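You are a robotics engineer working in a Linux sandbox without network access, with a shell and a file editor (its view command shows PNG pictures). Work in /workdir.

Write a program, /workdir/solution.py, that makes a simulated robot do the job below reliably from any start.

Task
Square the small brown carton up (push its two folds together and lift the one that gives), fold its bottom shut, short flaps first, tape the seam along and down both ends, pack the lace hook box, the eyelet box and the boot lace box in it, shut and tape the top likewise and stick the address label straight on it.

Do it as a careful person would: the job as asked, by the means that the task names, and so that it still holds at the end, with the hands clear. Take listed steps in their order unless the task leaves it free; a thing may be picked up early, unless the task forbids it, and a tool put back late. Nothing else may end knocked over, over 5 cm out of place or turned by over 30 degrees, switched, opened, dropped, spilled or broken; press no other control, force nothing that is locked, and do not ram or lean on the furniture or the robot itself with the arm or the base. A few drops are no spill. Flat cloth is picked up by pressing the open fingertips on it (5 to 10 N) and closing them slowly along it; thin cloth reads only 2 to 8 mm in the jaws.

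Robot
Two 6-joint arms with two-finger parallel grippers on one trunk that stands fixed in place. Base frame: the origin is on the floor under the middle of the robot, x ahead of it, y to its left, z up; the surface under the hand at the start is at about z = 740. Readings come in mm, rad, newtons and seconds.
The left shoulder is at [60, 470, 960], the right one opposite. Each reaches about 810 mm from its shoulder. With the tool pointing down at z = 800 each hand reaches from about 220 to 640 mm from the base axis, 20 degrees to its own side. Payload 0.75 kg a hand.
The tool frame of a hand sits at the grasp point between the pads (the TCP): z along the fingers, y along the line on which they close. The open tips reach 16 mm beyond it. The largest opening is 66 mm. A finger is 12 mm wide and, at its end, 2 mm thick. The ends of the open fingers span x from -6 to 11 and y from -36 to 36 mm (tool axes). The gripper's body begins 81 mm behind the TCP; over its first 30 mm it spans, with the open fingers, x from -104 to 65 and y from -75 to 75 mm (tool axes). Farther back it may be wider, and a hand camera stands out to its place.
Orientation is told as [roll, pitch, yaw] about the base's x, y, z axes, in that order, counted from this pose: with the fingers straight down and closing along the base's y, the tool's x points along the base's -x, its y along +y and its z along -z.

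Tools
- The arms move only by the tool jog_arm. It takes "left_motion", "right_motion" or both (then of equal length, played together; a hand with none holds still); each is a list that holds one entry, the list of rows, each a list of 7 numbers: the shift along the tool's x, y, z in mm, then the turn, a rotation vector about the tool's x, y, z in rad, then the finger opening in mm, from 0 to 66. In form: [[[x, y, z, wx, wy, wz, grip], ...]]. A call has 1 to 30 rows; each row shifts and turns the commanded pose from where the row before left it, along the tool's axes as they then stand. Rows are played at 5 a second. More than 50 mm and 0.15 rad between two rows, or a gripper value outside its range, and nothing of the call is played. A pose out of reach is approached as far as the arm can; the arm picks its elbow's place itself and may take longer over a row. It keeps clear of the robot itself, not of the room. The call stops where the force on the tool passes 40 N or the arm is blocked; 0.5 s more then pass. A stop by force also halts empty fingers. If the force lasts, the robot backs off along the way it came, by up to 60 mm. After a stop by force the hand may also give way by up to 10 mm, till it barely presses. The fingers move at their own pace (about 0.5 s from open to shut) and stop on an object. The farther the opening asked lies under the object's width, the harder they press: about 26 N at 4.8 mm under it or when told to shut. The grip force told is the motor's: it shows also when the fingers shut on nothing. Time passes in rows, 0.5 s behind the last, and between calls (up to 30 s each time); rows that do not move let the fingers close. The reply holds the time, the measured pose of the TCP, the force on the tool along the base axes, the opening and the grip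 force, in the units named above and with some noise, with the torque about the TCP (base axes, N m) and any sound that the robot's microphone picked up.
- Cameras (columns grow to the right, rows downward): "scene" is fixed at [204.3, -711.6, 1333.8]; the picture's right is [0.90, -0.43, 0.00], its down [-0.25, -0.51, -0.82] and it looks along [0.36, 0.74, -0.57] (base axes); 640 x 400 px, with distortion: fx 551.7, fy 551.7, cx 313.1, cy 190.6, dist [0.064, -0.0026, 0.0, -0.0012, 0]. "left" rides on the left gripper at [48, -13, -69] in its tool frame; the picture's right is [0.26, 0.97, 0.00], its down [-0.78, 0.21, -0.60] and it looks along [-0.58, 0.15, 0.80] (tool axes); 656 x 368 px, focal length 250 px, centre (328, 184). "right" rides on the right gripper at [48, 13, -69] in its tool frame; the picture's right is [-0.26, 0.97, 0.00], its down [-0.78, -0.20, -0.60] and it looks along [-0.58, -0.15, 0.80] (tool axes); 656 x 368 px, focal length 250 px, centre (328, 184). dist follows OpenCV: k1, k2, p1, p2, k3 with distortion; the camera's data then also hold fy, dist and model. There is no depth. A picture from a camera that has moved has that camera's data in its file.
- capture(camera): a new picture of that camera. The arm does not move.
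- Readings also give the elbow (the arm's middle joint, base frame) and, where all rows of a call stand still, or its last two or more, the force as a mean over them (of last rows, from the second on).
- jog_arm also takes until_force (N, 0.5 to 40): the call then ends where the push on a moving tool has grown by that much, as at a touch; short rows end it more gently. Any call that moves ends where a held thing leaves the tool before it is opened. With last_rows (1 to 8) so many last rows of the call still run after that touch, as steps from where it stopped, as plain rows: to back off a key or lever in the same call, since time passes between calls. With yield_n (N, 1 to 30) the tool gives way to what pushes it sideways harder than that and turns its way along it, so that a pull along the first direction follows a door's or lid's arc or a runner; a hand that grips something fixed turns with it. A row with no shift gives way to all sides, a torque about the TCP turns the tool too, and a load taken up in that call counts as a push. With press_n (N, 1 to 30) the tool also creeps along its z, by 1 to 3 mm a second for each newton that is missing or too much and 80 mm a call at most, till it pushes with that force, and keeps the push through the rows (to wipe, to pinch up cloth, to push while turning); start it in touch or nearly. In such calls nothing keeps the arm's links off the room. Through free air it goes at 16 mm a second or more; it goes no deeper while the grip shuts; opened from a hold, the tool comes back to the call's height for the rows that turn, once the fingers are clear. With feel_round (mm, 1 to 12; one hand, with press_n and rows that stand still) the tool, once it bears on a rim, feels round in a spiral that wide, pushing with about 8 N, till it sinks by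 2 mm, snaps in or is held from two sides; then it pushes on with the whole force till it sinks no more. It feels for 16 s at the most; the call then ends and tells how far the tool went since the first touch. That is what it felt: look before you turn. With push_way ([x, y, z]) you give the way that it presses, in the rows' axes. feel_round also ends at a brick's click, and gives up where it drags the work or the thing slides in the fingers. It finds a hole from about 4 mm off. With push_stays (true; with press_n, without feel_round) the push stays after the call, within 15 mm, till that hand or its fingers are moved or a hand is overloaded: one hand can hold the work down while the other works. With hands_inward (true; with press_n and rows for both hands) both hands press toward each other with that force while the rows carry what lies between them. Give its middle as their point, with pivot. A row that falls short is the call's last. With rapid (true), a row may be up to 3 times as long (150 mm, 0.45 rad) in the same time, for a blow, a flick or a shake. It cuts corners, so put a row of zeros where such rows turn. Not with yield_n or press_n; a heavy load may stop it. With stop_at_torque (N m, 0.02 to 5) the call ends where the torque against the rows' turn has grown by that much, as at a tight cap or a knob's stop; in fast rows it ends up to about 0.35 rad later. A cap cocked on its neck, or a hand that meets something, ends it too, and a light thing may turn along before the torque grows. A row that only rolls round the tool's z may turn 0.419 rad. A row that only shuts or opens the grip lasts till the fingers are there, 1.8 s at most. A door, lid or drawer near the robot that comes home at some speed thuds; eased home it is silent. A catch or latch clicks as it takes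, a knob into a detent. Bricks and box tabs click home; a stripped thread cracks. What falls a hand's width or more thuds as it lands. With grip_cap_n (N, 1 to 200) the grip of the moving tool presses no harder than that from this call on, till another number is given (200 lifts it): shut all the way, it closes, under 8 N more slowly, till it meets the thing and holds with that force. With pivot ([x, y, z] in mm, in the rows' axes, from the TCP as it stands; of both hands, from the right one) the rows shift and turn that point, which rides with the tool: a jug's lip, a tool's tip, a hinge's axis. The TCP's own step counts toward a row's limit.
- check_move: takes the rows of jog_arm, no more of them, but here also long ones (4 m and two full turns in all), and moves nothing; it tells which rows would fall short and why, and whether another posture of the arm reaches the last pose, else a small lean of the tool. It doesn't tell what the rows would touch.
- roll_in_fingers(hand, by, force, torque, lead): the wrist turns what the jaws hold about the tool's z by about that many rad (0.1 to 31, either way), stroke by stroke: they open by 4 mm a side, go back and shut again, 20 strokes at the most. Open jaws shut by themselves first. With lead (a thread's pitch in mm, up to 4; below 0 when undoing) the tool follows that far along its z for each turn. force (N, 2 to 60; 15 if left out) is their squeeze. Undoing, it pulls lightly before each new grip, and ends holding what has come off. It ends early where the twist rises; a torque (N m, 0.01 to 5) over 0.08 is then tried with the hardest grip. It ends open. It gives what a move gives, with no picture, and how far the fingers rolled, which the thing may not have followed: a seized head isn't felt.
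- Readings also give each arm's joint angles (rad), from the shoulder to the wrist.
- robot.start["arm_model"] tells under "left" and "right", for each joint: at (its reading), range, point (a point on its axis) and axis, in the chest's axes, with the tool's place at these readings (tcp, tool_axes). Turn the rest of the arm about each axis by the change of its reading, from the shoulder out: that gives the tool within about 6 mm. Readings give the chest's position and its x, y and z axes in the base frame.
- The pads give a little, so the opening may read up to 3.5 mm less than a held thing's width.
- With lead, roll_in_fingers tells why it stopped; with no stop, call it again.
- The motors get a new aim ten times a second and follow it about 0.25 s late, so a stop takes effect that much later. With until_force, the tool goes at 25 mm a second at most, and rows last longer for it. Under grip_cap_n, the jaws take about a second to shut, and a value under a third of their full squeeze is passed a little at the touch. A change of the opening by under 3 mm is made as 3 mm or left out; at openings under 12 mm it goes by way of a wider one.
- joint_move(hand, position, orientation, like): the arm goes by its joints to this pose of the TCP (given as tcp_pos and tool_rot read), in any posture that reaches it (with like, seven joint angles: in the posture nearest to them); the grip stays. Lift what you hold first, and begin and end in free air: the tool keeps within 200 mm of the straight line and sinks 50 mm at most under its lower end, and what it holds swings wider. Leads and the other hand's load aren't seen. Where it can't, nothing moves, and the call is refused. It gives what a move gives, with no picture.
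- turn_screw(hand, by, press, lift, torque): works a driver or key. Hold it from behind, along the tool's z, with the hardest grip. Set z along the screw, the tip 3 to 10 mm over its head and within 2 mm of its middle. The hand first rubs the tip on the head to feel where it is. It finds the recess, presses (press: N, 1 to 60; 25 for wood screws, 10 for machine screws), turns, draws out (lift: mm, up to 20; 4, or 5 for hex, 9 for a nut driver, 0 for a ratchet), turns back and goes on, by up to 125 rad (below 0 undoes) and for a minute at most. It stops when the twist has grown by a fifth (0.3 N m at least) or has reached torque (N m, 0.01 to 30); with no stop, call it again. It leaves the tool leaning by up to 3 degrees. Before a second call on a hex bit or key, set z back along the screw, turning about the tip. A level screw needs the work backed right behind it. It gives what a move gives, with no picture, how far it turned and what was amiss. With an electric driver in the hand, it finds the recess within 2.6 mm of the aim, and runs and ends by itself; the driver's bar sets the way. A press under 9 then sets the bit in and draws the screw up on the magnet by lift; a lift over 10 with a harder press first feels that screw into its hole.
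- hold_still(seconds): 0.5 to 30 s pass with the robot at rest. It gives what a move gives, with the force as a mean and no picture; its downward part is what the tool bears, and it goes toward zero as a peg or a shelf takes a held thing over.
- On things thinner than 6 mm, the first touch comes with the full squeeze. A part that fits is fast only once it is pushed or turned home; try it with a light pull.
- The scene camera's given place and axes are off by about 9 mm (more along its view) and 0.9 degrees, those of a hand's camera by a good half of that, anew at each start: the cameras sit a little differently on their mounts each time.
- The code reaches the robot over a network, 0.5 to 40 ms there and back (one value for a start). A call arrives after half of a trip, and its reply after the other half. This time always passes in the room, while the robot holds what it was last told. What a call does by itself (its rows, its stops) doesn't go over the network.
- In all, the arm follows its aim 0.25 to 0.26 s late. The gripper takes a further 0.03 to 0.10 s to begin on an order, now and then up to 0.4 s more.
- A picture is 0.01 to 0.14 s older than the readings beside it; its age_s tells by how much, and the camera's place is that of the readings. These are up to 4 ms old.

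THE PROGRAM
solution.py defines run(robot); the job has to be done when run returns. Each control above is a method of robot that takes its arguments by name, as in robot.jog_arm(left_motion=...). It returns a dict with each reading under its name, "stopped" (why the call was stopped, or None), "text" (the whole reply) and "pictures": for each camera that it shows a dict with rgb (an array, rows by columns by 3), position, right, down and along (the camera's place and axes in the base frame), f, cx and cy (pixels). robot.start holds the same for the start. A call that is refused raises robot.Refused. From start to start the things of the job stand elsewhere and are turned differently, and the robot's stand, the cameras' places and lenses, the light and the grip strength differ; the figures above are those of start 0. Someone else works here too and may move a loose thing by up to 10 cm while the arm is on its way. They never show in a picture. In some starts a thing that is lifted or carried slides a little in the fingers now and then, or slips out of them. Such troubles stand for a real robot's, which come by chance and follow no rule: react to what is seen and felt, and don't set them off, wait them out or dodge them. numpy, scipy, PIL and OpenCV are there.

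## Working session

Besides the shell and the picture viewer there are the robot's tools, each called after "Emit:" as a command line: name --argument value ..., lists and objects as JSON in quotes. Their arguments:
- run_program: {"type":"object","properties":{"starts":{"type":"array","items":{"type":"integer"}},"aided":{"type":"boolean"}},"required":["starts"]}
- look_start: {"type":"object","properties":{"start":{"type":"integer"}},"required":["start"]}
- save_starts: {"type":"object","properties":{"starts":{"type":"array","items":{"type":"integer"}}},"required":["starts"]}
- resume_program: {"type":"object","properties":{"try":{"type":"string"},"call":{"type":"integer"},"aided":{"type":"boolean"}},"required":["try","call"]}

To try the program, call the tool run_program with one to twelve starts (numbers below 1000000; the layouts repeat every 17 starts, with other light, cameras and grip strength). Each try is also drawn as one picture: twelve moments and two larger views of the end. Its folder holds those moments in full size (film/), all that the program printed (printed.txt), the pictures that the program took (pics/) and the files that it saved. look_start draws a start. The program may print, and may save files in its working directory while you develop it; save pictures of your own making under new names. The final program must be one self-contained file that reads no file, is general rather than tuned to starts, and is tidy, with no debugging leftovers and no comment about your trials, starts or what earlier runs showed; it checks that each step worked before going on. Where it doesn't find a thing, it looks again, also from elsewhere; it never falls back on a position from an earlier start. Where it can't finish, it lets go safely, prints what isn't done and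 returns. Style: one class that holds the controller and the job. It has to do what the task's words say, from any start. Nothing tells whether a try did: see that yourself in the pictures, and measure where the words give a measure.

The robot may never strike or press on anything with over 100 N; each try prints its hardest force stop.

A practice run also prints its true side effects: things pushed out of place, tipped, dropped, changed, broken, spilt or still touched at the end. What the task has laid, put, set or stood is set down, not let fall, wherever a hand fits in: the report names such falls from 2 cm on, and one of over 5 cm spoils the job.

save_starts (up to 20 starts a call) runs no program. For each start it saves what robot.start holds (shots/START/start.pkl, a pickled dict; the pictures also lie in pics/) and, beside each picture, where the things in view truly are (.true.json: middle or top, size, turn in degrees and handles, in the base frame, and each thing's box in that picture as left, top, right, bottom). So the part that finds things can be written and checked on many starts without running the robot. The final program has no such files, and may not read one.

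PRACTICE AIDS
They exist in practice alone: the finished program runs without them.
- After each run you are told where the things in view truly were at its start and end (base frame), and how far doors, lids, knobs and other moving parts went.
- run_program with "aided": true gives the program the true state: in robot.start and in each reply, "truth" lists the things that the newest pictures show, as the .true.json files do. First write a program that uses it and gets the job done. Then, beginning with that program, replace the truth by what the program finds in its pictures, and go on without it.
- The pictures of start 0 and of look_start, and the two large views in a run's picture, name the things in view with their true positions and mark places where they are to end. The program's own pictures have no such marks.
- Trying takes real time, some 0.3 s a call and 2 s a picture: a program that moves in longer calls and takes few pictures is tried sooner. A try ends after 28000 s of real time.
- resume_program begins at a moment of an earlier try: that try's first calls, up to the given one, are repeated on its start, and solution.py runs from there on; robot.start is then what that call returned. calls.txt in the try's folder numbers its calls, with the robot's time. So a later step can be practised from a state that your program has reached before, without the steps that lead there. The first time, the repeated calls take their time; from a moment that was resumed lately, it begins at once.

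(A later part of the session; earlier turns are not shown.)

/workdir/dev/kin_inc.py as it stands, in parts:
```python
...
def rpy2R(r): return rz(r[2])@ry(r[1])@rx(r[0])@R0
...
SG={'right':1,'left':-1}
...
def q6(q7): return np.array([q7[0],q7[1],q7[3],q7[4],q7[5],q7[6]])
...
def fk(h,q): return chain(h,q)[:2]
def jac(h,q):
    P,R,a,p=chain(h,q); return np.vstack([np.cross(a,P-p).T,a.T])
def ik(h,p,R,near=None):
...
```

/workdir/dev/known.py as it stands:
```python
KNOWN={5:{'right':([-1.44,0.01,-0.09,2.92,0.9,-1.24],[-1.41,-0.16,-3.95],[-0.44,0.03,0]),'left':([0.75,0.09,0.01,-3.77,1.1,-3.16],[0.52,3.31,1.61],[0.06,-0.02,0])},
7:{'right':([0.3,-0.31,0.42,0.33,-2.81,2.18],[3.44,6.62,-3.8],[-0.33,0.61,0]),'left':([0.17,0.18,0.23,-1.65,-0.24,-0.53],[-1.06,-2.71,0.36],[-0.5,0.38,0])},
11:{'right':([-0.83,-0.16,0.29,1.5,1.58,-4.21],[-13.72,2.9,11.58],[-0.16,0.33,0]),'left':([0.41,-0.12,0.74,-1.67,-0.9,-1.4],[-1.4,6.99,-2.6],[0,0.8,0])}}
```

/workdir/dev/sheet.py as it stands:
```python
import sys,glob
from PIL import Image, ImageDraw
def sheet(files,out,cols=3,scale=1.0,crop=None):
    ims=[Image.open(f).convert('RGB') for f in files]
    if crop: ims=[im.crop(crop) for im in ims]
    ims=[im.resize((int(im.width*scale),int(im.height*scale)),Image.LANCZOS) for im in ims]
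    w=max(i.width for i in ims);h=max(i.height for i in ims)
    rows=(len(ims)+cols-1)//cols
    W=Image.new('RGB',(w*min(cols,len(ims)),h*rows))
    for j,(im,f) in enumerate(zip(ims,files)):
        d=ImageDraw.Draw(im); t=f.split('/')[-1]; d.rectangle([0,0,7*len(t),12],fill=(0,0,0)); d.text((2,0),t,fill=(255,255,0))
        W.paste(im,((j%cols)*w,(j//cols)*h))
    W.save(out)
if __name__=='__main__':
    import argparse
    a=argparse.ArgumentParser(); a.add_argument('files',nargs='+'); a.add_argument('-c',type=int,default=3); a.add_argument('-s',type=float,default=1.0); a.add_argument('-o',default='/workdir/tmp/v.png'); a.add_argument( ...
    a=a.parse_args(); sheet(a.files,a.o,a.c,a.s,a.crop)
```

View /workdir/tmp/v.png

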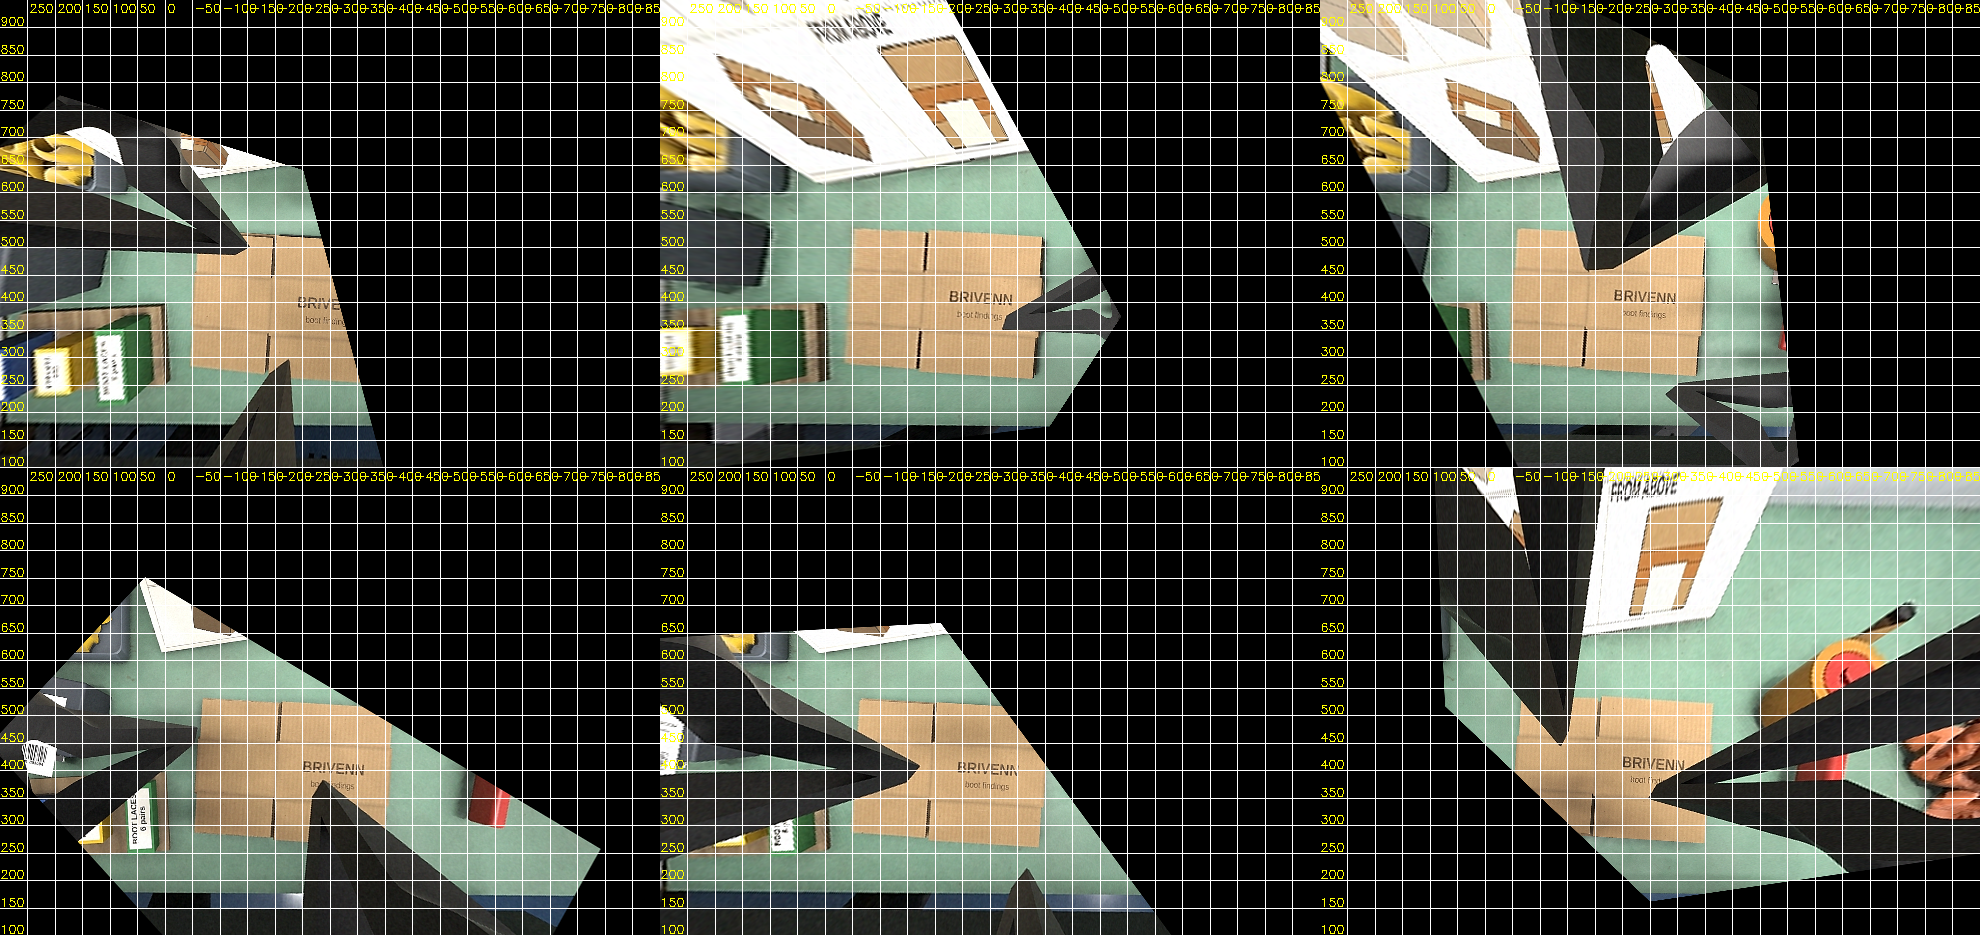

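```bash
cd /workdir; cat > dev/ctl.py <<'E'
import time,pickle,cv2
np.set_printoptions(precision=1,suppress=True,linewidth=200)
BAND=np.array([.0025,.014,.008,.006,.005,.006]); SAG=np.array([0,.009,-.001,0,.003,0])
def rv(R): return Rot.from_matrix(R).as_rotvec()
def rot(w): return Rot.from_rotvec(w).as_matrix()
def unit(v): v=np.asarray(v,float); return v/np.linalg.norm(v)
def tool(z,y=None,x=None):
    z=unit(z)
    if y is None: y=np.cross(z,x)
    y=unit(y-np.dot(y,z)*z); return np.c_[np.cross(y,z),y,z]
Z=np.array([0,0,1.])
class C:
    def __init__(s,robot,start=None,state=None):
        s.r=robot; s.last=robot.start; s.n=0; s.pics=[]; s.T={}; s.truth(robot.start)
        if state: s.__dict__.update(pickle.load(open(state,'rb'))); return
        s.off={h:np.radians(KNOWN[start][h][0]) for h in SG}; s.K=KNOWN[start]
        s.cmd={h:s.read(h) for h in SG}; s.goal={h:s.q(h) for h in SG}
        s.lag={h:np.zeros(6) for h in SG}; s.bias={h:np.zeros(6) for h in SG}; s.grip={h:66. for h in SG}
    def save(s,name):
        pickle.dump({k:v for k,v in s.__dict__.items() if k not in('r','last','pics')},open(name+'.pkl','wb')); print('SAVED',name,'call',s.n)
    def truth(s,r):
        for t in r.get('truth',[]): s.T[t['name'].replace('small brown carton ','')]=t
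    def call(s,name,**k):
        r=getattr(s.r,name)(**k); s.n+=1; s.truth(r)
        if 'time' in r:
            s.last=r
            ex=[x for x in r['text'].split('\n') if not x.startswith(('left_','right_','chest','time','right joints','left joints'))]
            if ex: print('  !!',s.n,ex)
        return r
    def read(s,h): return np.array(s.last[h+'_tcp_pos']),rpy2R(s.last[h+'_tool_rot'])
    def qread(s,h):
        q=q6(s.last[h+'_joint angles']); p,R=fk(h,q); pm,Rm=s.read(h); J=jac(h,q); w=np.r_[[1/.15]*3,[1/.0005]*3]
        return q+np.linalg.lstsq(np.vstack([J*w[:,None],np.eye(6)/.002]),np.r_[np.r_[pm-p,rv(Rm@R.T)]*w,np.zeros(6)],rcond=None)[0]
    def q(s,h): return s.qread(h)+s.off[h]
    def pose(s,h): return fk(h,s.q(h))
    def aim(s,h): return fk(h,s.goal[h])
    def line(s,a,b,n):
        w=rv(b[1]@a[1].T); return [(a[0]+(np.asarray(b[0])-a[0])*i/n,rot(w*i/n)@a[1]) for i in range(1,n+1)]
    def solve(s,h,poses,q=None):
        q=s.goal[h] if q is None else q; out=[]
        for p,R in poses:
            n=ik(h,p,R,q)
            if n is None: raise RuntimeError(f'unreachable {h} {p} {R}')
            if np.abs(n-q).max()>0.8: raise RuntimeError(f'jump {h} {p} {q} {n}')
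            out.append(n); q=n
        return out
    def playq(s,Q,grip=None,**k):
        if grip: s.grip.update(grip)
        P={h:[s.cmd[h]] for h in Q}
        for h in Q:
            for q in Q[h]:
                s.lag[h]=np.clip(s.lag[h]+(q-s.goal[h])/0.004,-1,1); s.goal[h]=q
                P[h].append(fk(h,q-s.off[h]+s.lag[h]*BAND-SAG+s.bias[h]))
        rows={h:[] for h in Q}
        for i in range(1,len(next(iter(P.values())))):
            n=int(max(max(np.linalg.norm(P[h][i][0]-P[h][i-1][0])/48,np.linalg.norm(rv(P[h][i][1]@P[h][i-1][1].T))/.145) for h in Q))+1
            for h in Q:
                for p,R in s.line(P[h][i-1],P[h][i],n):
                    p0,Ra=s.cmd[h]; rows[h].append([*map(float,Ra.T@(p-p0)),*map(float,rv(Ra.T@R)),float(s.grip[h])]); s.cmd[h]=(p,R)
        for i in range(0,len(rows[h]),30):
            r=s.call('jog_arm',**{h+'_motion':[rows[h][i:i+30]] for h in rows},**k)
            if r['stopped']: print('STOPPED',r['stopped']); break
        return r
    def play(s,P,**k): return s.playq({h:s.solve(h,P[h]) for h in P},**k)
    def move(s,step=25,turn=0.12,grip=None,**T):
        n=int(max(max(np.linalg.norm(np.asarray(p)-s.aim(h)[0])/step,np.linalg.norm(rv(R@s.aim(h)[1].T))/turn) for h,(p,R) in T.items()))+1
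        return s.play({h:s.line(s.aim(h),T[h],n) for h in T},grip=grip)
    def swing(s,grip=None,near=None,**T):
        q={h:ik(h,*T[h],s.goal[h] if near is None else near) for h in T}
        for h in q:
            if q[h] is None: raise RuntimeError(f'unreachable {h} {T[h]}')
        n=int(max(np.abs((q[h]-s.goal[h])/[.07,.07,.07,.12,.12,.14]).max() for h in T))+1
        return s.playq({h:[s.goal[h]+(q[h]-s.goal[h])*i/n for i in range(1,n+1)] for h in T},grip=grip)
    def fingers(s,rows=4,k={},**g): return s.playq({h:[s.goal[h]]*rows for h in g},grip=g,**k)
    def settle(s,*hs,n=2,tol=1.5):
        for _ in range(n):
            todo=[h for h in hs if np.linalg.norm(s.pose(h)[0]-s.aim(h)[0])>tol or np.linalg.norm(rv(s.pose(h)[1]@s.aim(h)[1].T))>0.015]
            if not todo: break
            for h in todo:
                e=s.goal[h]-s.q(h); big=np.abs(e)>0.0015; s.bias[h]=s.bias[h]+e*big*0.8; s.lag[h]=np.where(big&(e*s.lag[h]<0.9*np.abs(e)),s.lag[h]+(np.sign(e)-s.lag[h])*0.7,s.lag[h])
            s.playq({h:[s.goal[h]] for h in todo})
    def err(s,h,tag=''):
        p,R=s.pose(h); a,A=s.aim(h)
        print(f'{tag} n{s.n} t{s.last["time"]} {h[0]} at',p,'e',p-a,np.degrees(rv(R@A.T)),'dq',np.round((s.q(h)-s.goal[h])*1000).astype(int),'F',np.array(s.last[h+'_force']),'w',s.last[h+'_width'])
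    def cap(s,*cams):
        for c in cams:
            r=s.call('capture',camera=c); pic=r['pictures'][c]
            if c in SG:
                p,R=s.read(c); off,dc,dr=s.K[c]; cc=R.T@(pic['position']-p); Rc=R.T@np.c_[pic['right'],pic['down'],pic['along']]; p,R=s.pose(c)
                cam=(p+R@(cc+dc),R@rot(np.radians(dr))@Rc,pic['f'])
            else: cam=(pic['position'],np.c_[pic['right'],pic['down'],pic['along']],pic['f'])
            s.pics.append(dict(n=s.n,name=c,rgb=pic['rgb'],cam=cam,pose={h:s.pose(h) for h in SG},T=dict(s.T)))
    def angles(s):
        print('   ',{k.replace(' flap','').replace('bottom','b').replace('top','t'):v['now'] for k,v in s.T.items() if 'now' in v}); c=s.T['small brown carton']; print('    carton',c['centre'],c['yaw'],c['tilt'])
    def dump(s): pickle.dump(s.pics,open('pics.pkl','wb'))
def run(robot):
    box=[]
    try: job(robot,box)
    except RuntimeError as e: print('ERR',e)
    finally:
        if box: box[0].dump()
E
cat > dev/mk.sh <<'E'
#!/bin/bash
cd /workdir; cat dev/kin_inc.py dev/known.py dev/ctl.py "$@" > solution.py; python3 -c "import ast;ast.parse(open('solution.py').read())"
E
chmod +x dev/mk.sh
cat > dev/last.sh <<'E'
#!/bin/bash
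# sheet of the last run's pictures: last.sh [pattern] [sheet opts]
cd /workdir; d=$(ls -dt runs/*|head -1); p=${1:-.}; shift; python3 dev/sheet.py $(ls $d/pics/*.png | grep -v /000_ | grep -E "$p") "$@"; echo $d
E
chmod +x dev/last.sh
cat > dev/e1.py <<'E'
def job(robot,box):
    s=C(robot,5); box.append(s)
    c=s.T['small brown carton']; a=np.radians(c['yaw']); u=np.array([np.cos(a),np.sin(a),0]); v=np.cross(Z,u); o=np.array([*c['centre'][:2],740.])
    def P(uu,z,vv=0): return o+u*uu+v*vv+Z*z
    def L(uu,z,t): R=tool(u*np.sin(t)-Z*np.cos(t),x=-u*np.cos(t)-Z*np.sin(t)); return P(uu,z)-R[:,2]*16,R
    def Rr(uu,z,t): R=tool(-u*np.sin(t)-Z*np.cos(t),x=-u*np.cos(t)+Z*np.sin(t)); return P(uu,z)-R[:,2]*16,R
    tl=np.radians(40); tr=np.radians(30)
    s.swing(left=L(-115,120,tl),right=Rr(262,120,tr),grip=dict(left=50,right=50))
    s.move(left=L(-115,25,tl),right=Rr(262,25,tr)); s.err('left'); s.err('right'); s.settle('left','right'); s.err('left'); s.err('right')
    s.cap('scene','left','right')
    for z in (12,6,2,-2):
        s.move(left=L(-115,z,tl),right=Rr(262,z,tr),step=4); s.err('left',z); s.err('right',z)
    s.cap('scene','left','right'); s.save('a')
    for d in (10,20,28):
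        s.move(left=L(-115+d/2+2,0,tl),right=Rr(262-d,0,tr),step=4); s.err('left',d); s.err('right',d); s.cap('scene'); s.angles()
    for th in (5,10,20,40,60,90,110):
        t=np.radians(th); s.move(right=Rr(100+134*np.cos(t),134*np.sin(t),tr+min(t/2,0.5)),step=8); s.err('left',th); s.err('right',th); s.cap('scene'); s.angles()
    s.move(right=Rr(200,170,tr+0.5),step=10); s.cap('scene'); s.angles()
    s.call('hold_still',seconds=3); s.cap('scene'); s.angles()
E
dev/mk.sh dev/e1.py
```

```text
(no output)
```

Emit:
run_program --starts '[5]' --aided true

```text
start 5: the program ran to its end; ended at 32 s after 38 calls; force stops 0; side effects: none; picture: runs/006_start5/film.png
truly, at the start (base frame, mm): small brown carton middle [405.0, -157.0, 742.0], turned -93.0 degrees; lace hook box middle [316.0, 203.0, 766.0], turned -86.0 degrees; small brown carton inside top [361.0, -155.0, 813.0], turned -93.0 degrees; eyelet box middle [321.0, 117.0, 765.0], turned -86.0 degrees; boot lace box middle [327.0, 33.0, 764.0], turned -86.0 degrees; address label middle [461.0, 171.0, 815.0], turned -101.0 degrees; small brown carton back wall middle [398.0, -297.0, 751.0], turned to 178.0 degrees (shut 90.0, open 0.0); small brown carton left wall middle [407.0, -127.0, 748.0], turned to 2.0 degrees (shut 90.0, open 0.0); small brown carton left bottom flap middle [325.0, -122.0, 748.0], turned to 0.0 degrees (shut 90.0, open 0.0); small brown carton front bottom flap middle [319.0, -152.0, 742.0], turned to 0.0 degrees (shut 90.0, open 0.0); small brown carton back bottom flap middle [312.0, -292.0, 751.0], turned to 0.0 degrees (shut 90.0, open 0.0); small brown carton right wall middle [396.0, -327.0, 744.0], turned to 2.0 degrees (shut 90.0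, open 0.0); small brown carton right bottom flap middle [314.0, -322.0, 744.0], turned to -0.0 degrees (shut 90.0, open 0.0); small brown carton left top flap middle [489.0, -131.0, 748.0], turned to 0.0 degrees (shut 90.0, open 0.0); small brown carton front top flap middle [492.0, -162.0, 742.0], turned to 0.0 degrees (shut 90.0, open 0.0); small brown carton back top flap middle [484.0, -301.0, 751.0], turned to 0.0 degrees (shut 90.0, open 0.0)
truly, at the end (base frame, mm): small brown carton middle [412.0, -170.0, 742.0], turned -93.0 degrees; lace hook box middle [316.0, 203.0, 766.0], turned -86.0 degrees; small brown carton inside top [367.0, -168.0, 813.0], turned -93.0 degrees; eyelet box middle [321.0, 117.0, 765.0], turned -86.0 degrees; boot lace box middle [327.0, 31.0, 764.0], turned -86.0 degrees; address label middle [461.0, 171.0, 815.0], turned -101.0 degrees; small brown carton left wall middle [415.0, -108.0, 803.0], turned to 56.0 degrees (shut 90.0, open 0.0); small brown carton left bottom flap middle [333.0, -104.0, 803.0], turned to 0.8 degrees (shut 90.0, open 0.0); small brown carton left top flap middle [498.0, -112.0, 803.0], turned to 0.0 degrees (shut 90.0, open 0.0); small brown carton right wall middle [404.0, -311.0, 801.0], turned to 56.0 degrees (shut 90.0, open 0.0); small brown carton back wall middle [408.0, -248.0, 862.0], turned to 124.0 degrees (shut 90.0, open 0.0); small brown carton front bottom flap middle [326.0, -166.0, 742.0], turned to 0.1 degrees (shut 90.0, open 0.0); small brown carton front top flap middle [498.0, -175.0, 742.0], turned to 0.0 degrees (shut 90.0, open 0.0); small brown carton right bottom flap middle [322.0, -306.0, 801.0], turned to -0.0 degrees (shut 90.0, open 0.0); small brown carton back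 bottom flap middle [322.0, -244.0, 862.0], turned to 0.0 degrees (shut 90.0, open 0.0); small brown carton right top flap middle [487.0, -315.0, 801.0], turned to -0.0 degrees (shut 90.0, open 0.0)
truly, parts that move: small brown carton back wall turns from 90 (shut) to 0 (open) degrees: 178 at the start, 65 to 178 on the way, 124 at the end; small brown carton left wall turns from 90 (shut) to 0 (open) degrees: 2 at the start, 2 to 114.9 on the way, 56 at the end; small brown carton left bottom flap turns from 90 (shut) to 0 (open) degrees: 0 at the start, 0 to 0.8 on the way, 0.8 at the end; small brown carton front bottom flap turns from 90 (shut) to 0 (open) degrees: 0 at the start, 0 to 0.1 on the way, 0.1 at the end; small brown carton back bottom flap turns from 90 (shut) to 0 (open) degrees: 0 at the start, 0 to 0 on the way, 0 at the end; small brown carton right wall turns from 90 (shut) to 0 (open) degrees: 2 at the start, 2 to 114.9 on the way, 56 at the end; small brown carton right bottom flap turns from 90 (shut) to 0 (open) degrees: -0 at the start, -0 to -0 on the way, -0 at the end; small brown carton left top flap turns from 90 (shut) to 0 (open) degrees: 0 at the start, 0 to 0 on the way, 0 at the end
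right t': -0.0}
    carton [409.0, -155.0, 754.0] -93.0 7
40 n27 t19.3 l at [422.5 -40.  762.4] e [11.8  7.8 10.1] [-0.1 -0.4  0.8] dq [-23 -21   6 -13  10   5] F [-6.4 17.5 11.7] w 49.9
40 n27 t19.3 r at [ 397.  -382.3  839.4] e [  3.2 -10.7   3. ] [-1.1 -1.1 -0.4] dq [-25 -15  -4 -21  -4  -2] F [-0.9 -5.2 -1. ] w 50.0
    {'back wall': 141.2, 'left wall': 38.8, 'left b': 0.0, 'front b': 0.1, 'back b': -0.0, 'right wall': 38.8, 'right b': -0.0, 'left t': 0.0, 'front t': 0.0, 'back t': 0.0, 'right t': -0.0}
    carton [414.0, -156.0, 743.0] -92.0 1
60 n29 t21.0 l at [422.9 -40.1 761.9] e [12.1  7.8  9.7] [-0.  -0.7  0.7] dq [-22 -21   5 -17   7   5] F [-5.9 19.9 14.8] w 50.2
60 n29 t21.0 r at [ 400.4 -342.9  869.9] e [ 4.8 -5.5  5.5] [-0.  -1.  -0.8] dq [-16 -14  -6  -1   3   2] F [ 4.6 -8.8  3.4] w 49.7
    {'back wall': 117.9, 'left wall': 62.1, 'left b': 0.0, 'front b': 0.1, 'back b': 0.0, 'right wall': 62.1, 'right b': -0.0, 'left t': 0.0, 'front t': 0.0, 'back t': 0.0, 'right t': -0.0}
    carton [414.0, -157.0, 742.0] -93.0 0
90 n31 t23.4 l at [413.  -47.7 760.6] e [2.3 0.2 8.3] [-0.3 -0.1  0.2] dq [ -3 -16   3  -6   6   8] F [-7.1 11.3  8.8] w 50.0
90 n31 t23.4 r at [ 403.4 -273.3  886.3] e [ 4.4 -2.8  4. ] [-0.3 -0.5 -0.4] dq [ -7  -9 -10  -9  -1  13] F [-1.5 -3.  -1.6] w 50.0
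    {'back wall': 83.2, 'left wall': 96.8, 'left b': 0.0, 'front b': 0.1, 'back b': 0.0, 'right wall': 96.8, 'right b': -0.0, 'left t': 0.0, 'front t': 0.0, 'back t': 0.0, 'right t': -0.0}
    carton [414.0, -169.0, 742.0] -93.0 0
110 n33 t25.1 l at [417.4 -45.3 760.4] e [6.7 2.6 8.1] [-0.5  0.1  0.9] dq [-12 -14   2   1   5   8] F [-7.3 17.  10.2] w 49.1
110 n33 t25.1 r at [ 407.8 -237.7  875.3] e [  6.4 -13.    1. ] [-1.   0.1 -1. ] dq [-34  -9  -5 -35  -1  23] F [-13.4 -21.6  11.5] w 50.5
    {'back wall': 65.0, 'left wall': 114.9, 'left b': 0.8, 'front b': 0.1, 'back b': 0.0, 'right wall': 114.9, 'right b': -0.0, 'left t': 0.0, 'front t': 0.0, 'back t': 0.0, 'right t': -0.0}
    carton [416.0, -174.0, 743.0] -94.0 1
    {'back wall': 124.0, 'left wall': 56.0, 'left b': 0.8, 'front b': 0.1, 'back b': 0.0, 'right wall': 56.0, 'right b': -0.0, 'left t': 0.0, 'front t': 0.0, 'back t': 0.0, 'right t': -0.0}
    carton [412.0, -170.0, 742.0] -93.0 0
    {'back wall': 124.0, 'left wall': 56.0, 'left b': 0.8, 'front b': 0.1, 'back b': 0.0, 'right wall': 56.0, 'right b': -0.0, 'left t': 0.0, 'front t': 0.0, 'back t': 0.0, 'right t': -0.0}
    carton [412.0, -170.0, 742.0] -93.0 0
```

```bash
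cd /workdir; dev/last.sh . -c 4 -s 0.75; d=$(ls -dt runs/*|head -1); head -60 $d/printed.txt | cut -c1-220
```

```text
runs/006_start5
 n2 t5.3 l at [413.2 -31.9 778. ] e [ 1.7 -0.   0.7] [0.2 0.1 0.3] dq [ -1   2  -9 -14   5  19] F [-9.6 11.5  5. ] w 50.0
 n2 t5.3 r at [ 390.2 -423.2  780.7] e [-0.7  3.4  1.9] [ 0.8  0.2 -0.3] dq [ 2 -3  4 16  9 -2] F [-3.3 -1.1  3.9] w 50.0
 n4 t7.0 l at [411.4 -30.6 774.7] e [-0.2  1.3 -2.5] [-0.  0. -0.] dq [ -2   2   5   8  -3 -12] F [  9.6 -10.2  -5.3] w 50.0
 n4 t7.0 r at [ 391.3 -426.   778.4] e [ 0.4  0.6 -0.5] [-0.1  0.1 -0. ] dq [ 3  2 -1  0 -2  4] F [-5.8  2.1  1.7] w 50.0
12 n8 t8.3 l at [411.  -30.5 765.3] e [-0.6  1.4  1.1] [-0.2  0.  -0.1] dq [ -2  -6  11  13   0 -15] F [-10.    9.1   5.3] w 50.0
12 n8 t8.3 r at [ 394.  -426.9  766.5] e [ 3.1 -0.2  0.7] [-0.1 -0.2  0.2] dq [  1   2 -11  -5   3   5] F [-6.2  0.8  5.1] w 50.0
6 n9 t9.3 l at [413.1 -33.3 764.1] e [ 1.6 -1.5  5.9] [-0.6  0.1  0.2] dq [-2 -8 -3  6  5  2] F [-11.7  11.5   8.3] w 50.3
6 n9 t9.3 r at [ 394.1 -427.   760.6] e [ 3.3 -0.3  0.7] [-0.1 -0.2  0.1] dq [  1   2 -10  -5   2   6] F [-6.9  0.3  5.4] w 50.0
2 n10 t10.2 l at [413.6 -35.  764.2] e [ 2.1 -3.1 10. ] [-1.   0.3  0.6] dq [ -2 -13  -4  11   6   9] F [-10.6   9.9  11. ] w 50.2
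2 n10 t10.2 r at [ 393.7 -426.9  756.2] e [ 2.8 -0.3  0.4] [-0.1 -0.2  0. ] dq [ 1  2 -9 -4  1  5] F [-6.3  0.6  5. ] w 50.0
-2 n11 t11.2 l at [414.6 -37.  763.8] e [ 3.  -5.1 13.5] [-1.4  0.4  1. ] dq [ -1 -16  -8  15   6  16] F [-8.3  8.5 11.8] w 50.2
-2 n11 t11.2 r at [ 394.4 -427.3  755.6] e [ 3.6 -0.7  3.8] [ 0.1 -0.5  0.1] dq [-2 -8 -8 -4  7  4] F [-10.4  -0.6  18.6] w 51.0
SAVED a call 14
10 n15 t12.3 l at [414.7 -41.7 762.9] e [ 3.5 -2.8 10.7] [-1.  -0.2  1. ] dq [ -1 -17   2   9  -7  10] F [-7.5  9.4 10. ] w 49.7
10 n15 t12.3 r at [ 396.5 -417.6  756. ] e [ 5.1 -0.9  2.1] [-0.1 -0.6 -0.2] dq [  0  -3 -11  -2   0   4] F [ 8.1 -1.7 -4.6] w 50.0
    {'back wall': 178.0, 'left wall': 2.0, 'left b': 0.0, 'front b': 0.0, 'back b': 0.0, 'right wall': 2.0, 'right b': -0.0, 'left t': 0.0, 'front t': 0.0, 'back t': 0.0, 'right t': -0.0}
    carton [405.0, -157.0, 742.0] -93.0 0
20 n17 t13.5 l at [414.7 -43.6 761.7] e [3.8 0.3 9.5] [-0.4 -0.1  0.5] dq [ -5 -17   2  -6   4  14] F [-12.1  17.1  11.5] w 50.1
20 n17 t13.5 r at [ 396.1 -414.1  755.9] e [ 4.2 -7.4  2.1] [-0.6 -1.  -0.7] dq [-17  -8  -1  -4 -10  -5] F [  7.1 -10.   -1.2] w 50.0
    {'back wall': 178.0, 'left wall': 2.0, 'left b': 0.0, 'front b': 0.0, 'back b': 0.0, 'right wall': 2.0, 'right b': -0.0, 'left t': 0.0, 'front t': 0.0, 'back t': 0.0, 'right t': -0.0}
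    carton [405.0, -157.0, 742.0] -93.0 0
28 n19 t14.6 l at [415.5 -44.  762. ] e [4.8 3.9 9.7] [-0.  -0.2  0.2] dq [-10 -22   9 -13  10   8] F [-14.8  26.2  16.1] w 50.8
28 n19 t14.6 r at [ 398.4 -413.8  756.4] e [  6.  -15.1   2.6] [-1.3 -1.7 -0.9] dq [-34 -13  -1 -16 -18 -12] F [  1.9 -17.9  -0.9] w 50.0
    {'back wall': 178.0, 'left wall': 2.0, 'left b': 0.0, 'front b': 0.1, 'back b': 0.0, 'right wall': 2.0, 'right b': -0.0, 'left t': 0.0, 'front t': 0.0, 'back t': 0.0, 'right t': -0.0}
    carton [406.0, -157.0, 742.0] -93.0 0
5 n21 t15.5 l at [416.5 -43.4 761.9] e [5.7 4.4 9.6] [-0.  -0.2  0.3] dq [-12 -22   8 -13  10   9] F [-10.1  23.   14.4] w 50.8
5 n21 t15.5 r at [ 393.4 -413.1  762.3] e [  1.  -14.4  -2.9] [-1.3 -0.6 -0.3] dq [-32   2  -1 -25 -14 -12] F [  4.5 -16.8  -8.9] w 50.0
    {'back wall': 178.0, 'left wall': 2.0, 'left b': 0.0, 'front b': 0.1, 'back b': 0.0, 'right wall': 2.0, 'right b': -0.0, 'left t': 0.0, 'front t': 0.0, 'back t': 0.0, 'right t': -0.0}
    carton [407.0, -157.0, 743.0] -93.0 1
10 n23 t16.5 l at [417.4 -43.1 761.9] e [6.7 4.8 9.6] [-0.  -0.3  0.3] dq [-14 -21   6 -14  11   9] F [-10.4  21.8  15.3] w 50.8
10 n23 t16.5 r at [ 393.9 -412.3  773.1] e [  1.6 -14.4  -3.2] [-1.6 -0.8 -0.3] dq [-30   1  -1 -27 -19 -11] F [  4.4 -17.5  -7.2] w 50.0
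    {'back wall': 178.0, 'left wall': 2.0, 'left b': 0.0, 'front b': 0.1, 'back b': 0.0, 'right wall': 2.0, 'right b': -0.0, 'left t': 0.0, 'front t': 0.0, 'back t': 0.0, 'right t': -0.0}
    carton [408.0, -156.0, 747.0] -93.0 3
20 n25 t17.6 l at [417.9 -42.4 761.7] e [7.2 5.4 9.5] [ 0.  -0.3  0.2] dq [-15 -21   6 -15  12   7] F [-11.5  22.7  16.8] w 50.8
20 n25 t17.6 r at [ 394.1 -410.2  795.8] e [  1.4 -17.3  -2.3] [-1.8 -1.1 -0.4] dq [-38  -5   1 -31 -18 -16] F [ -0.5 -19.4  -3.8] w 50.0
    {'back wall': 178.0, 'left wall': 2.1, 'left b': 0.0, 'front b': 0.1, 'back b': 0.0, 'right wall': 2.0, 'right b': -0.0, 'left t': 0.0, 'front t': 0.0, 'back t': 0.0, 'right t': -0.0}
    carton [409.0, -155.0, 754.0] -93.0 7
40 n27 t19.3 l at [422.5 -40.  762.4] e [11.8  7.8 10.1] [-0.1 -0.4  0.8] dq [-23 -21   6 -13  10   5] F [-6.4 17.5 11.7] w 49.9
40 n27 t19.3 r at [ 397.  -382.3  839.4] e [  3.2 -10.7   3. ] [-1.1 -1.1 -0.4] dq [-25 -15  -4 -21  -4  -2] F [-0.9 -5.2 -1. ] w 50.0
    {'back wall': 141.2, 'left wall': 38.8, 'left b': 0.0, 'front b': 0.1, 'back b': -0.0, 'right wall': 38.8, 'right b': -0.0, 'left t': 0.0, 'front t': 0.0, 'back t': 0.0, 'right t': -0.0}
    carton [414.0, -156.0, 743.0] -92.0 1
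60 n29 t21.0 l at [422.9 -40.1 761.9] e [12.1  7.8  9.7] [-0.  -0.7  0.7] dq [-22 -21   5 -17   7   5] F [-5.9 19.9 14.8] w 50.2
60 n29 t21.0 r at [ 400.4 -342.9  869.9] e [ 4.8 -5.5  5.5] [-0.  -1.  -0.8] dq [-16 -14  -6  -1   3   2] F [ 4.6 -8.8  3.4] w 49.7
    {'back wall': 117.9, 'left wall': 62.1, 'left b': 0.0, 'front b': 0.1, 'back b': 0.0, 'right wall': 62.1, 'right b': -0.0, 'left t': 0.0, 'front t': 0.0, 'back t': 0.0, 'right t': -0.0}
    carton [414.0, -157.0, 742.0] -93.0 0
90 n31 t23.4 l at [413.  -47.7 760.6] e [2.3 0.2 8.3] [-0.3 -0.1  0.2] dq [ -3 -16   3  -6   6   8] F [-7.1 11.3  8.8] w 50.0
90 n31 t23.4 r at [ 403.4 -273.3  886.3] e [ 4.4 -2.8  4. ] [-0.3 -0.5 -0.4] dq [ -7  -9 -10  -9  -1  13] F [-1.5 -3.  -1.6] w 50.0
    {'back wall': 83.2, 'left wall': 96.8, 'left b': 0.0, 'front b': 0.1, 'back b': 0.0, 'right wall': 96.8, 'right b': -0.0, 'left t': 0.0, 'front t': 0.0, 'back t': 0.0, 'right t': -0.0}
    carton [414.0, -169.0, 742.0] -93.0 0
110 n33 t25.1 l at [417.4 -45.3 760.4] e [6.7 2.6 8.1] [-0.5  0.1  0.9] dq [-12 -14   2   1   5   8] F [-7.3 17.  10.2] w 49.1
110 n33 t25.1 r at [ 407.8 -237.7  875.3] e [  6.4 -13.    1. ] [-1.   0.1 -1. ] dq [-34  -9  -5 -35  -1  23] F [-13.4 -21.6  11.5] w 50.5
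    {'back wall': 65.0, 'left wall': 114.9, 'left b': 0.8, 'front b': 0.1, 'back b': 0.0, 'right wall': 114.9, 'right b': -0.0, 'left t': 0.0, 'front t': 0.0, 'back t': 0.0, 'right t': -0.0}
    carton [416.0, -174.0, 743.0] -94.0 1
    {'back wall': 124.0, 'left wall': 56.0, 'left b': 0.8, 'front b': 0.1, 'back b': 0.0, 'right wall': 56.0, 'right b': -0.0, 'left t': 0.0, 'front t': 0.0, 'back t': 0.0, 'right t': -0.0}
    carton [412.0, -170.0, 742.0] -93.0 0
    {'back wall': 124.0, 'left wall': 56.0, 'left b': 0.8, 'front b': 0.1, 'back b': 0.0, 'right wall': 56.0, 'right b': -0.0, 'left t': 0.0, 'front t': 0.0, 'back t': 0.0, 'right t': -0.0}
    carton [412.0, -170.0, 742.0] -93.0 0
```

View /workdir/tmp/v.png

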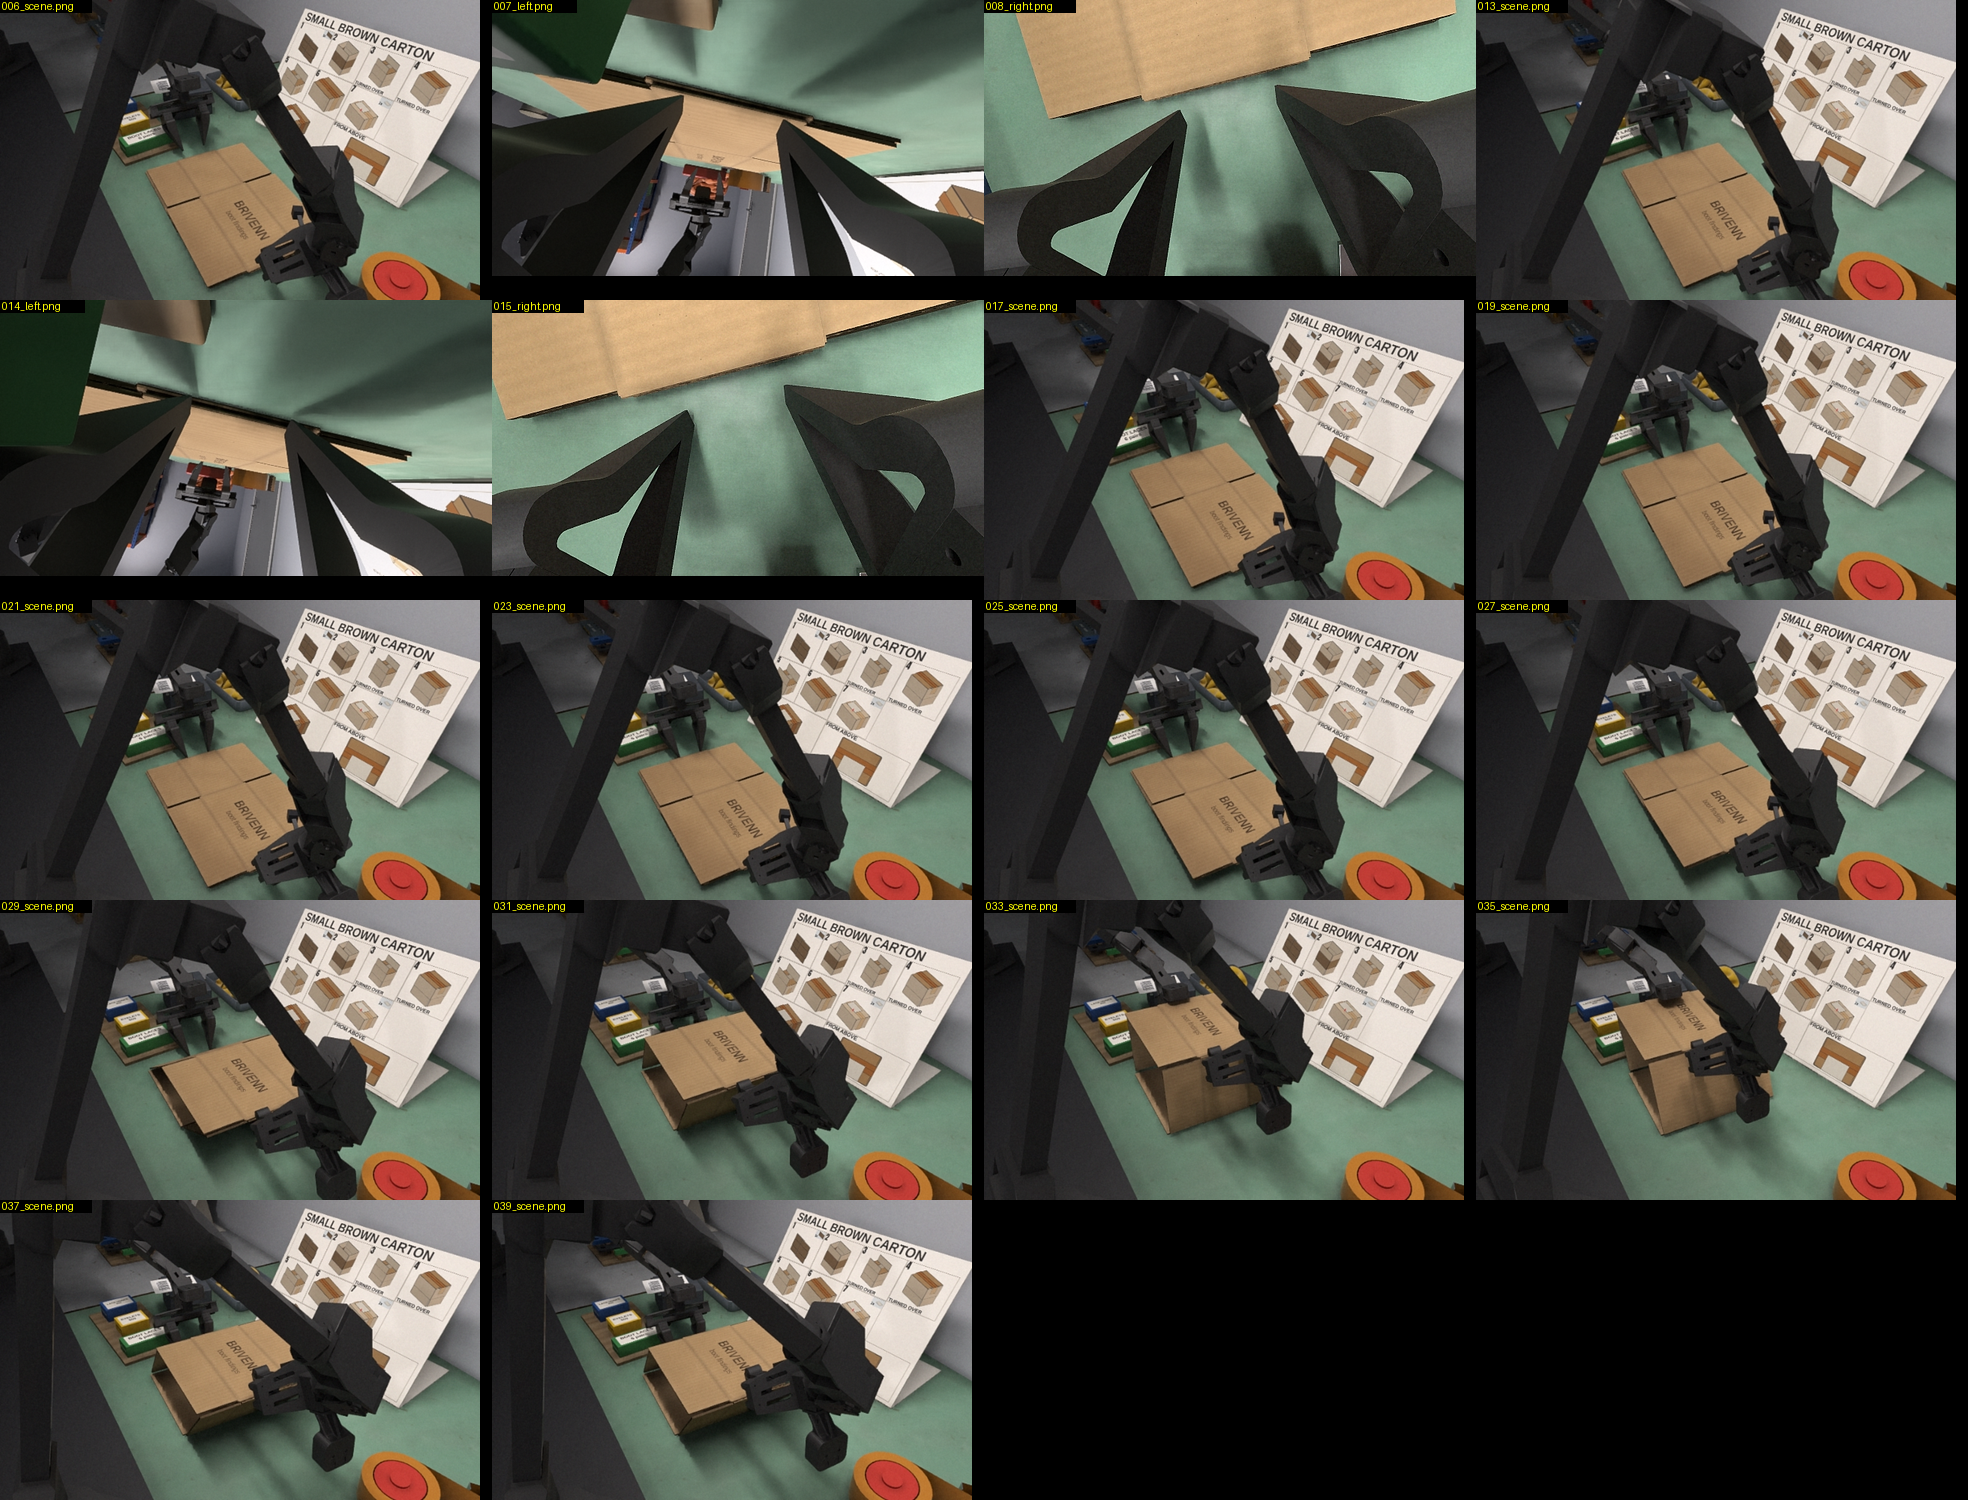

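```bash
cd /workdir
cat > dev/e2.py <<'E'
def job(robot,box):
    s=C(robot,5); box.append(s)
    c=s.T['small brown carton']; a=np.radians(c['yaw']); u=np.array([np.cos(a),np.sin(a),0]); v=np.cross(Z,u); o=np.array([*c['centre'][:2],740.])
    def P(uu,z,vv=0): return o+u*uu+v*vv+Z*z
    def L(uu,z,t): R=tool(u*np.sin(t)-Z*np.cos(t),x=-u*np.cos(t)-Z*np.sin(t)); return P(uu,z)-R[:,2]*16,R
    def Rr(uu,z,t): R=tool(-u*np.sin(t)-Z*np.cos(t),x=-u*np.cos(t)+Z*np.sin(t)); return P(uu,z)-R[:,2]*16,R
    tl=np.radians(42); tr=np.radians(20)
    s.swing(left=L(-100,120,tl),right=Rr(150,120,0),grip=dict(left=50,right=50))
    s.move(right=Rr(150,20,0)); s.move(right=Rr(150,5,0),step=5); s.err('right'); s.move(right=Rr(205,5,0),step=10); s.err('right'); s.move(right=Rr(205,50,0))
    s.cap('scene'); s.angles(); o=np.array([*s.T['small brown carton']['centre'][:2],740.])
    s.move(left=L(-112,25,tl),right=Rr(258,30,tr)); s.settle('left','right')
    s.move(left=L(-112,0,tl),right=Rr(258,1,tr),step=6); s.err('left'); s.err('right')
    s.move(left=L(-99,0,tl),right=Rr(234,1,tr),step=5)
    def arc(a,b):
        s.play({'right':[Rr(100+134*np.cos(t),134*np.sin(t),tr+min(t/2,0.6)) for t in np.radians(np.arange(a,b+1,4))]}); s.err('left'); s.err('right'); s.cap('scene'); s.angles()
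    arc(4,40); arc(44,88); arc(92,100)
    s.move(left=L(-170,70,tl)); s.move(left=L(-260,220,tl)); s.cap('scene'); s.angles(); s.save('a')
    for th in (120,135,150,165):
        o=np.array([*s.T['small brown carton']['centre'][:2],740.]); now=s.T['left wall']['now']
        s.play({'right':[Rr(100+130*np.cos(t),130*np.sin(t),tr+0.6) for t in np.radians(np.arange(now,th+1,3))]}); s.err('right'); s.cap('scene'); s.angles()
        o=np.array([*s.T['small brown carton']['centre'][:2],740.])
        s.play({'right':[Rr(110+130*np.cos(t),130*np.sin(t),tr+0.6) for t in np.radians(np.arange(th,th-75,-5))]}); s.cap('scene'); s.angles()
E
dev/mk.sh dev/e2.py
```

```text
(no output)
```

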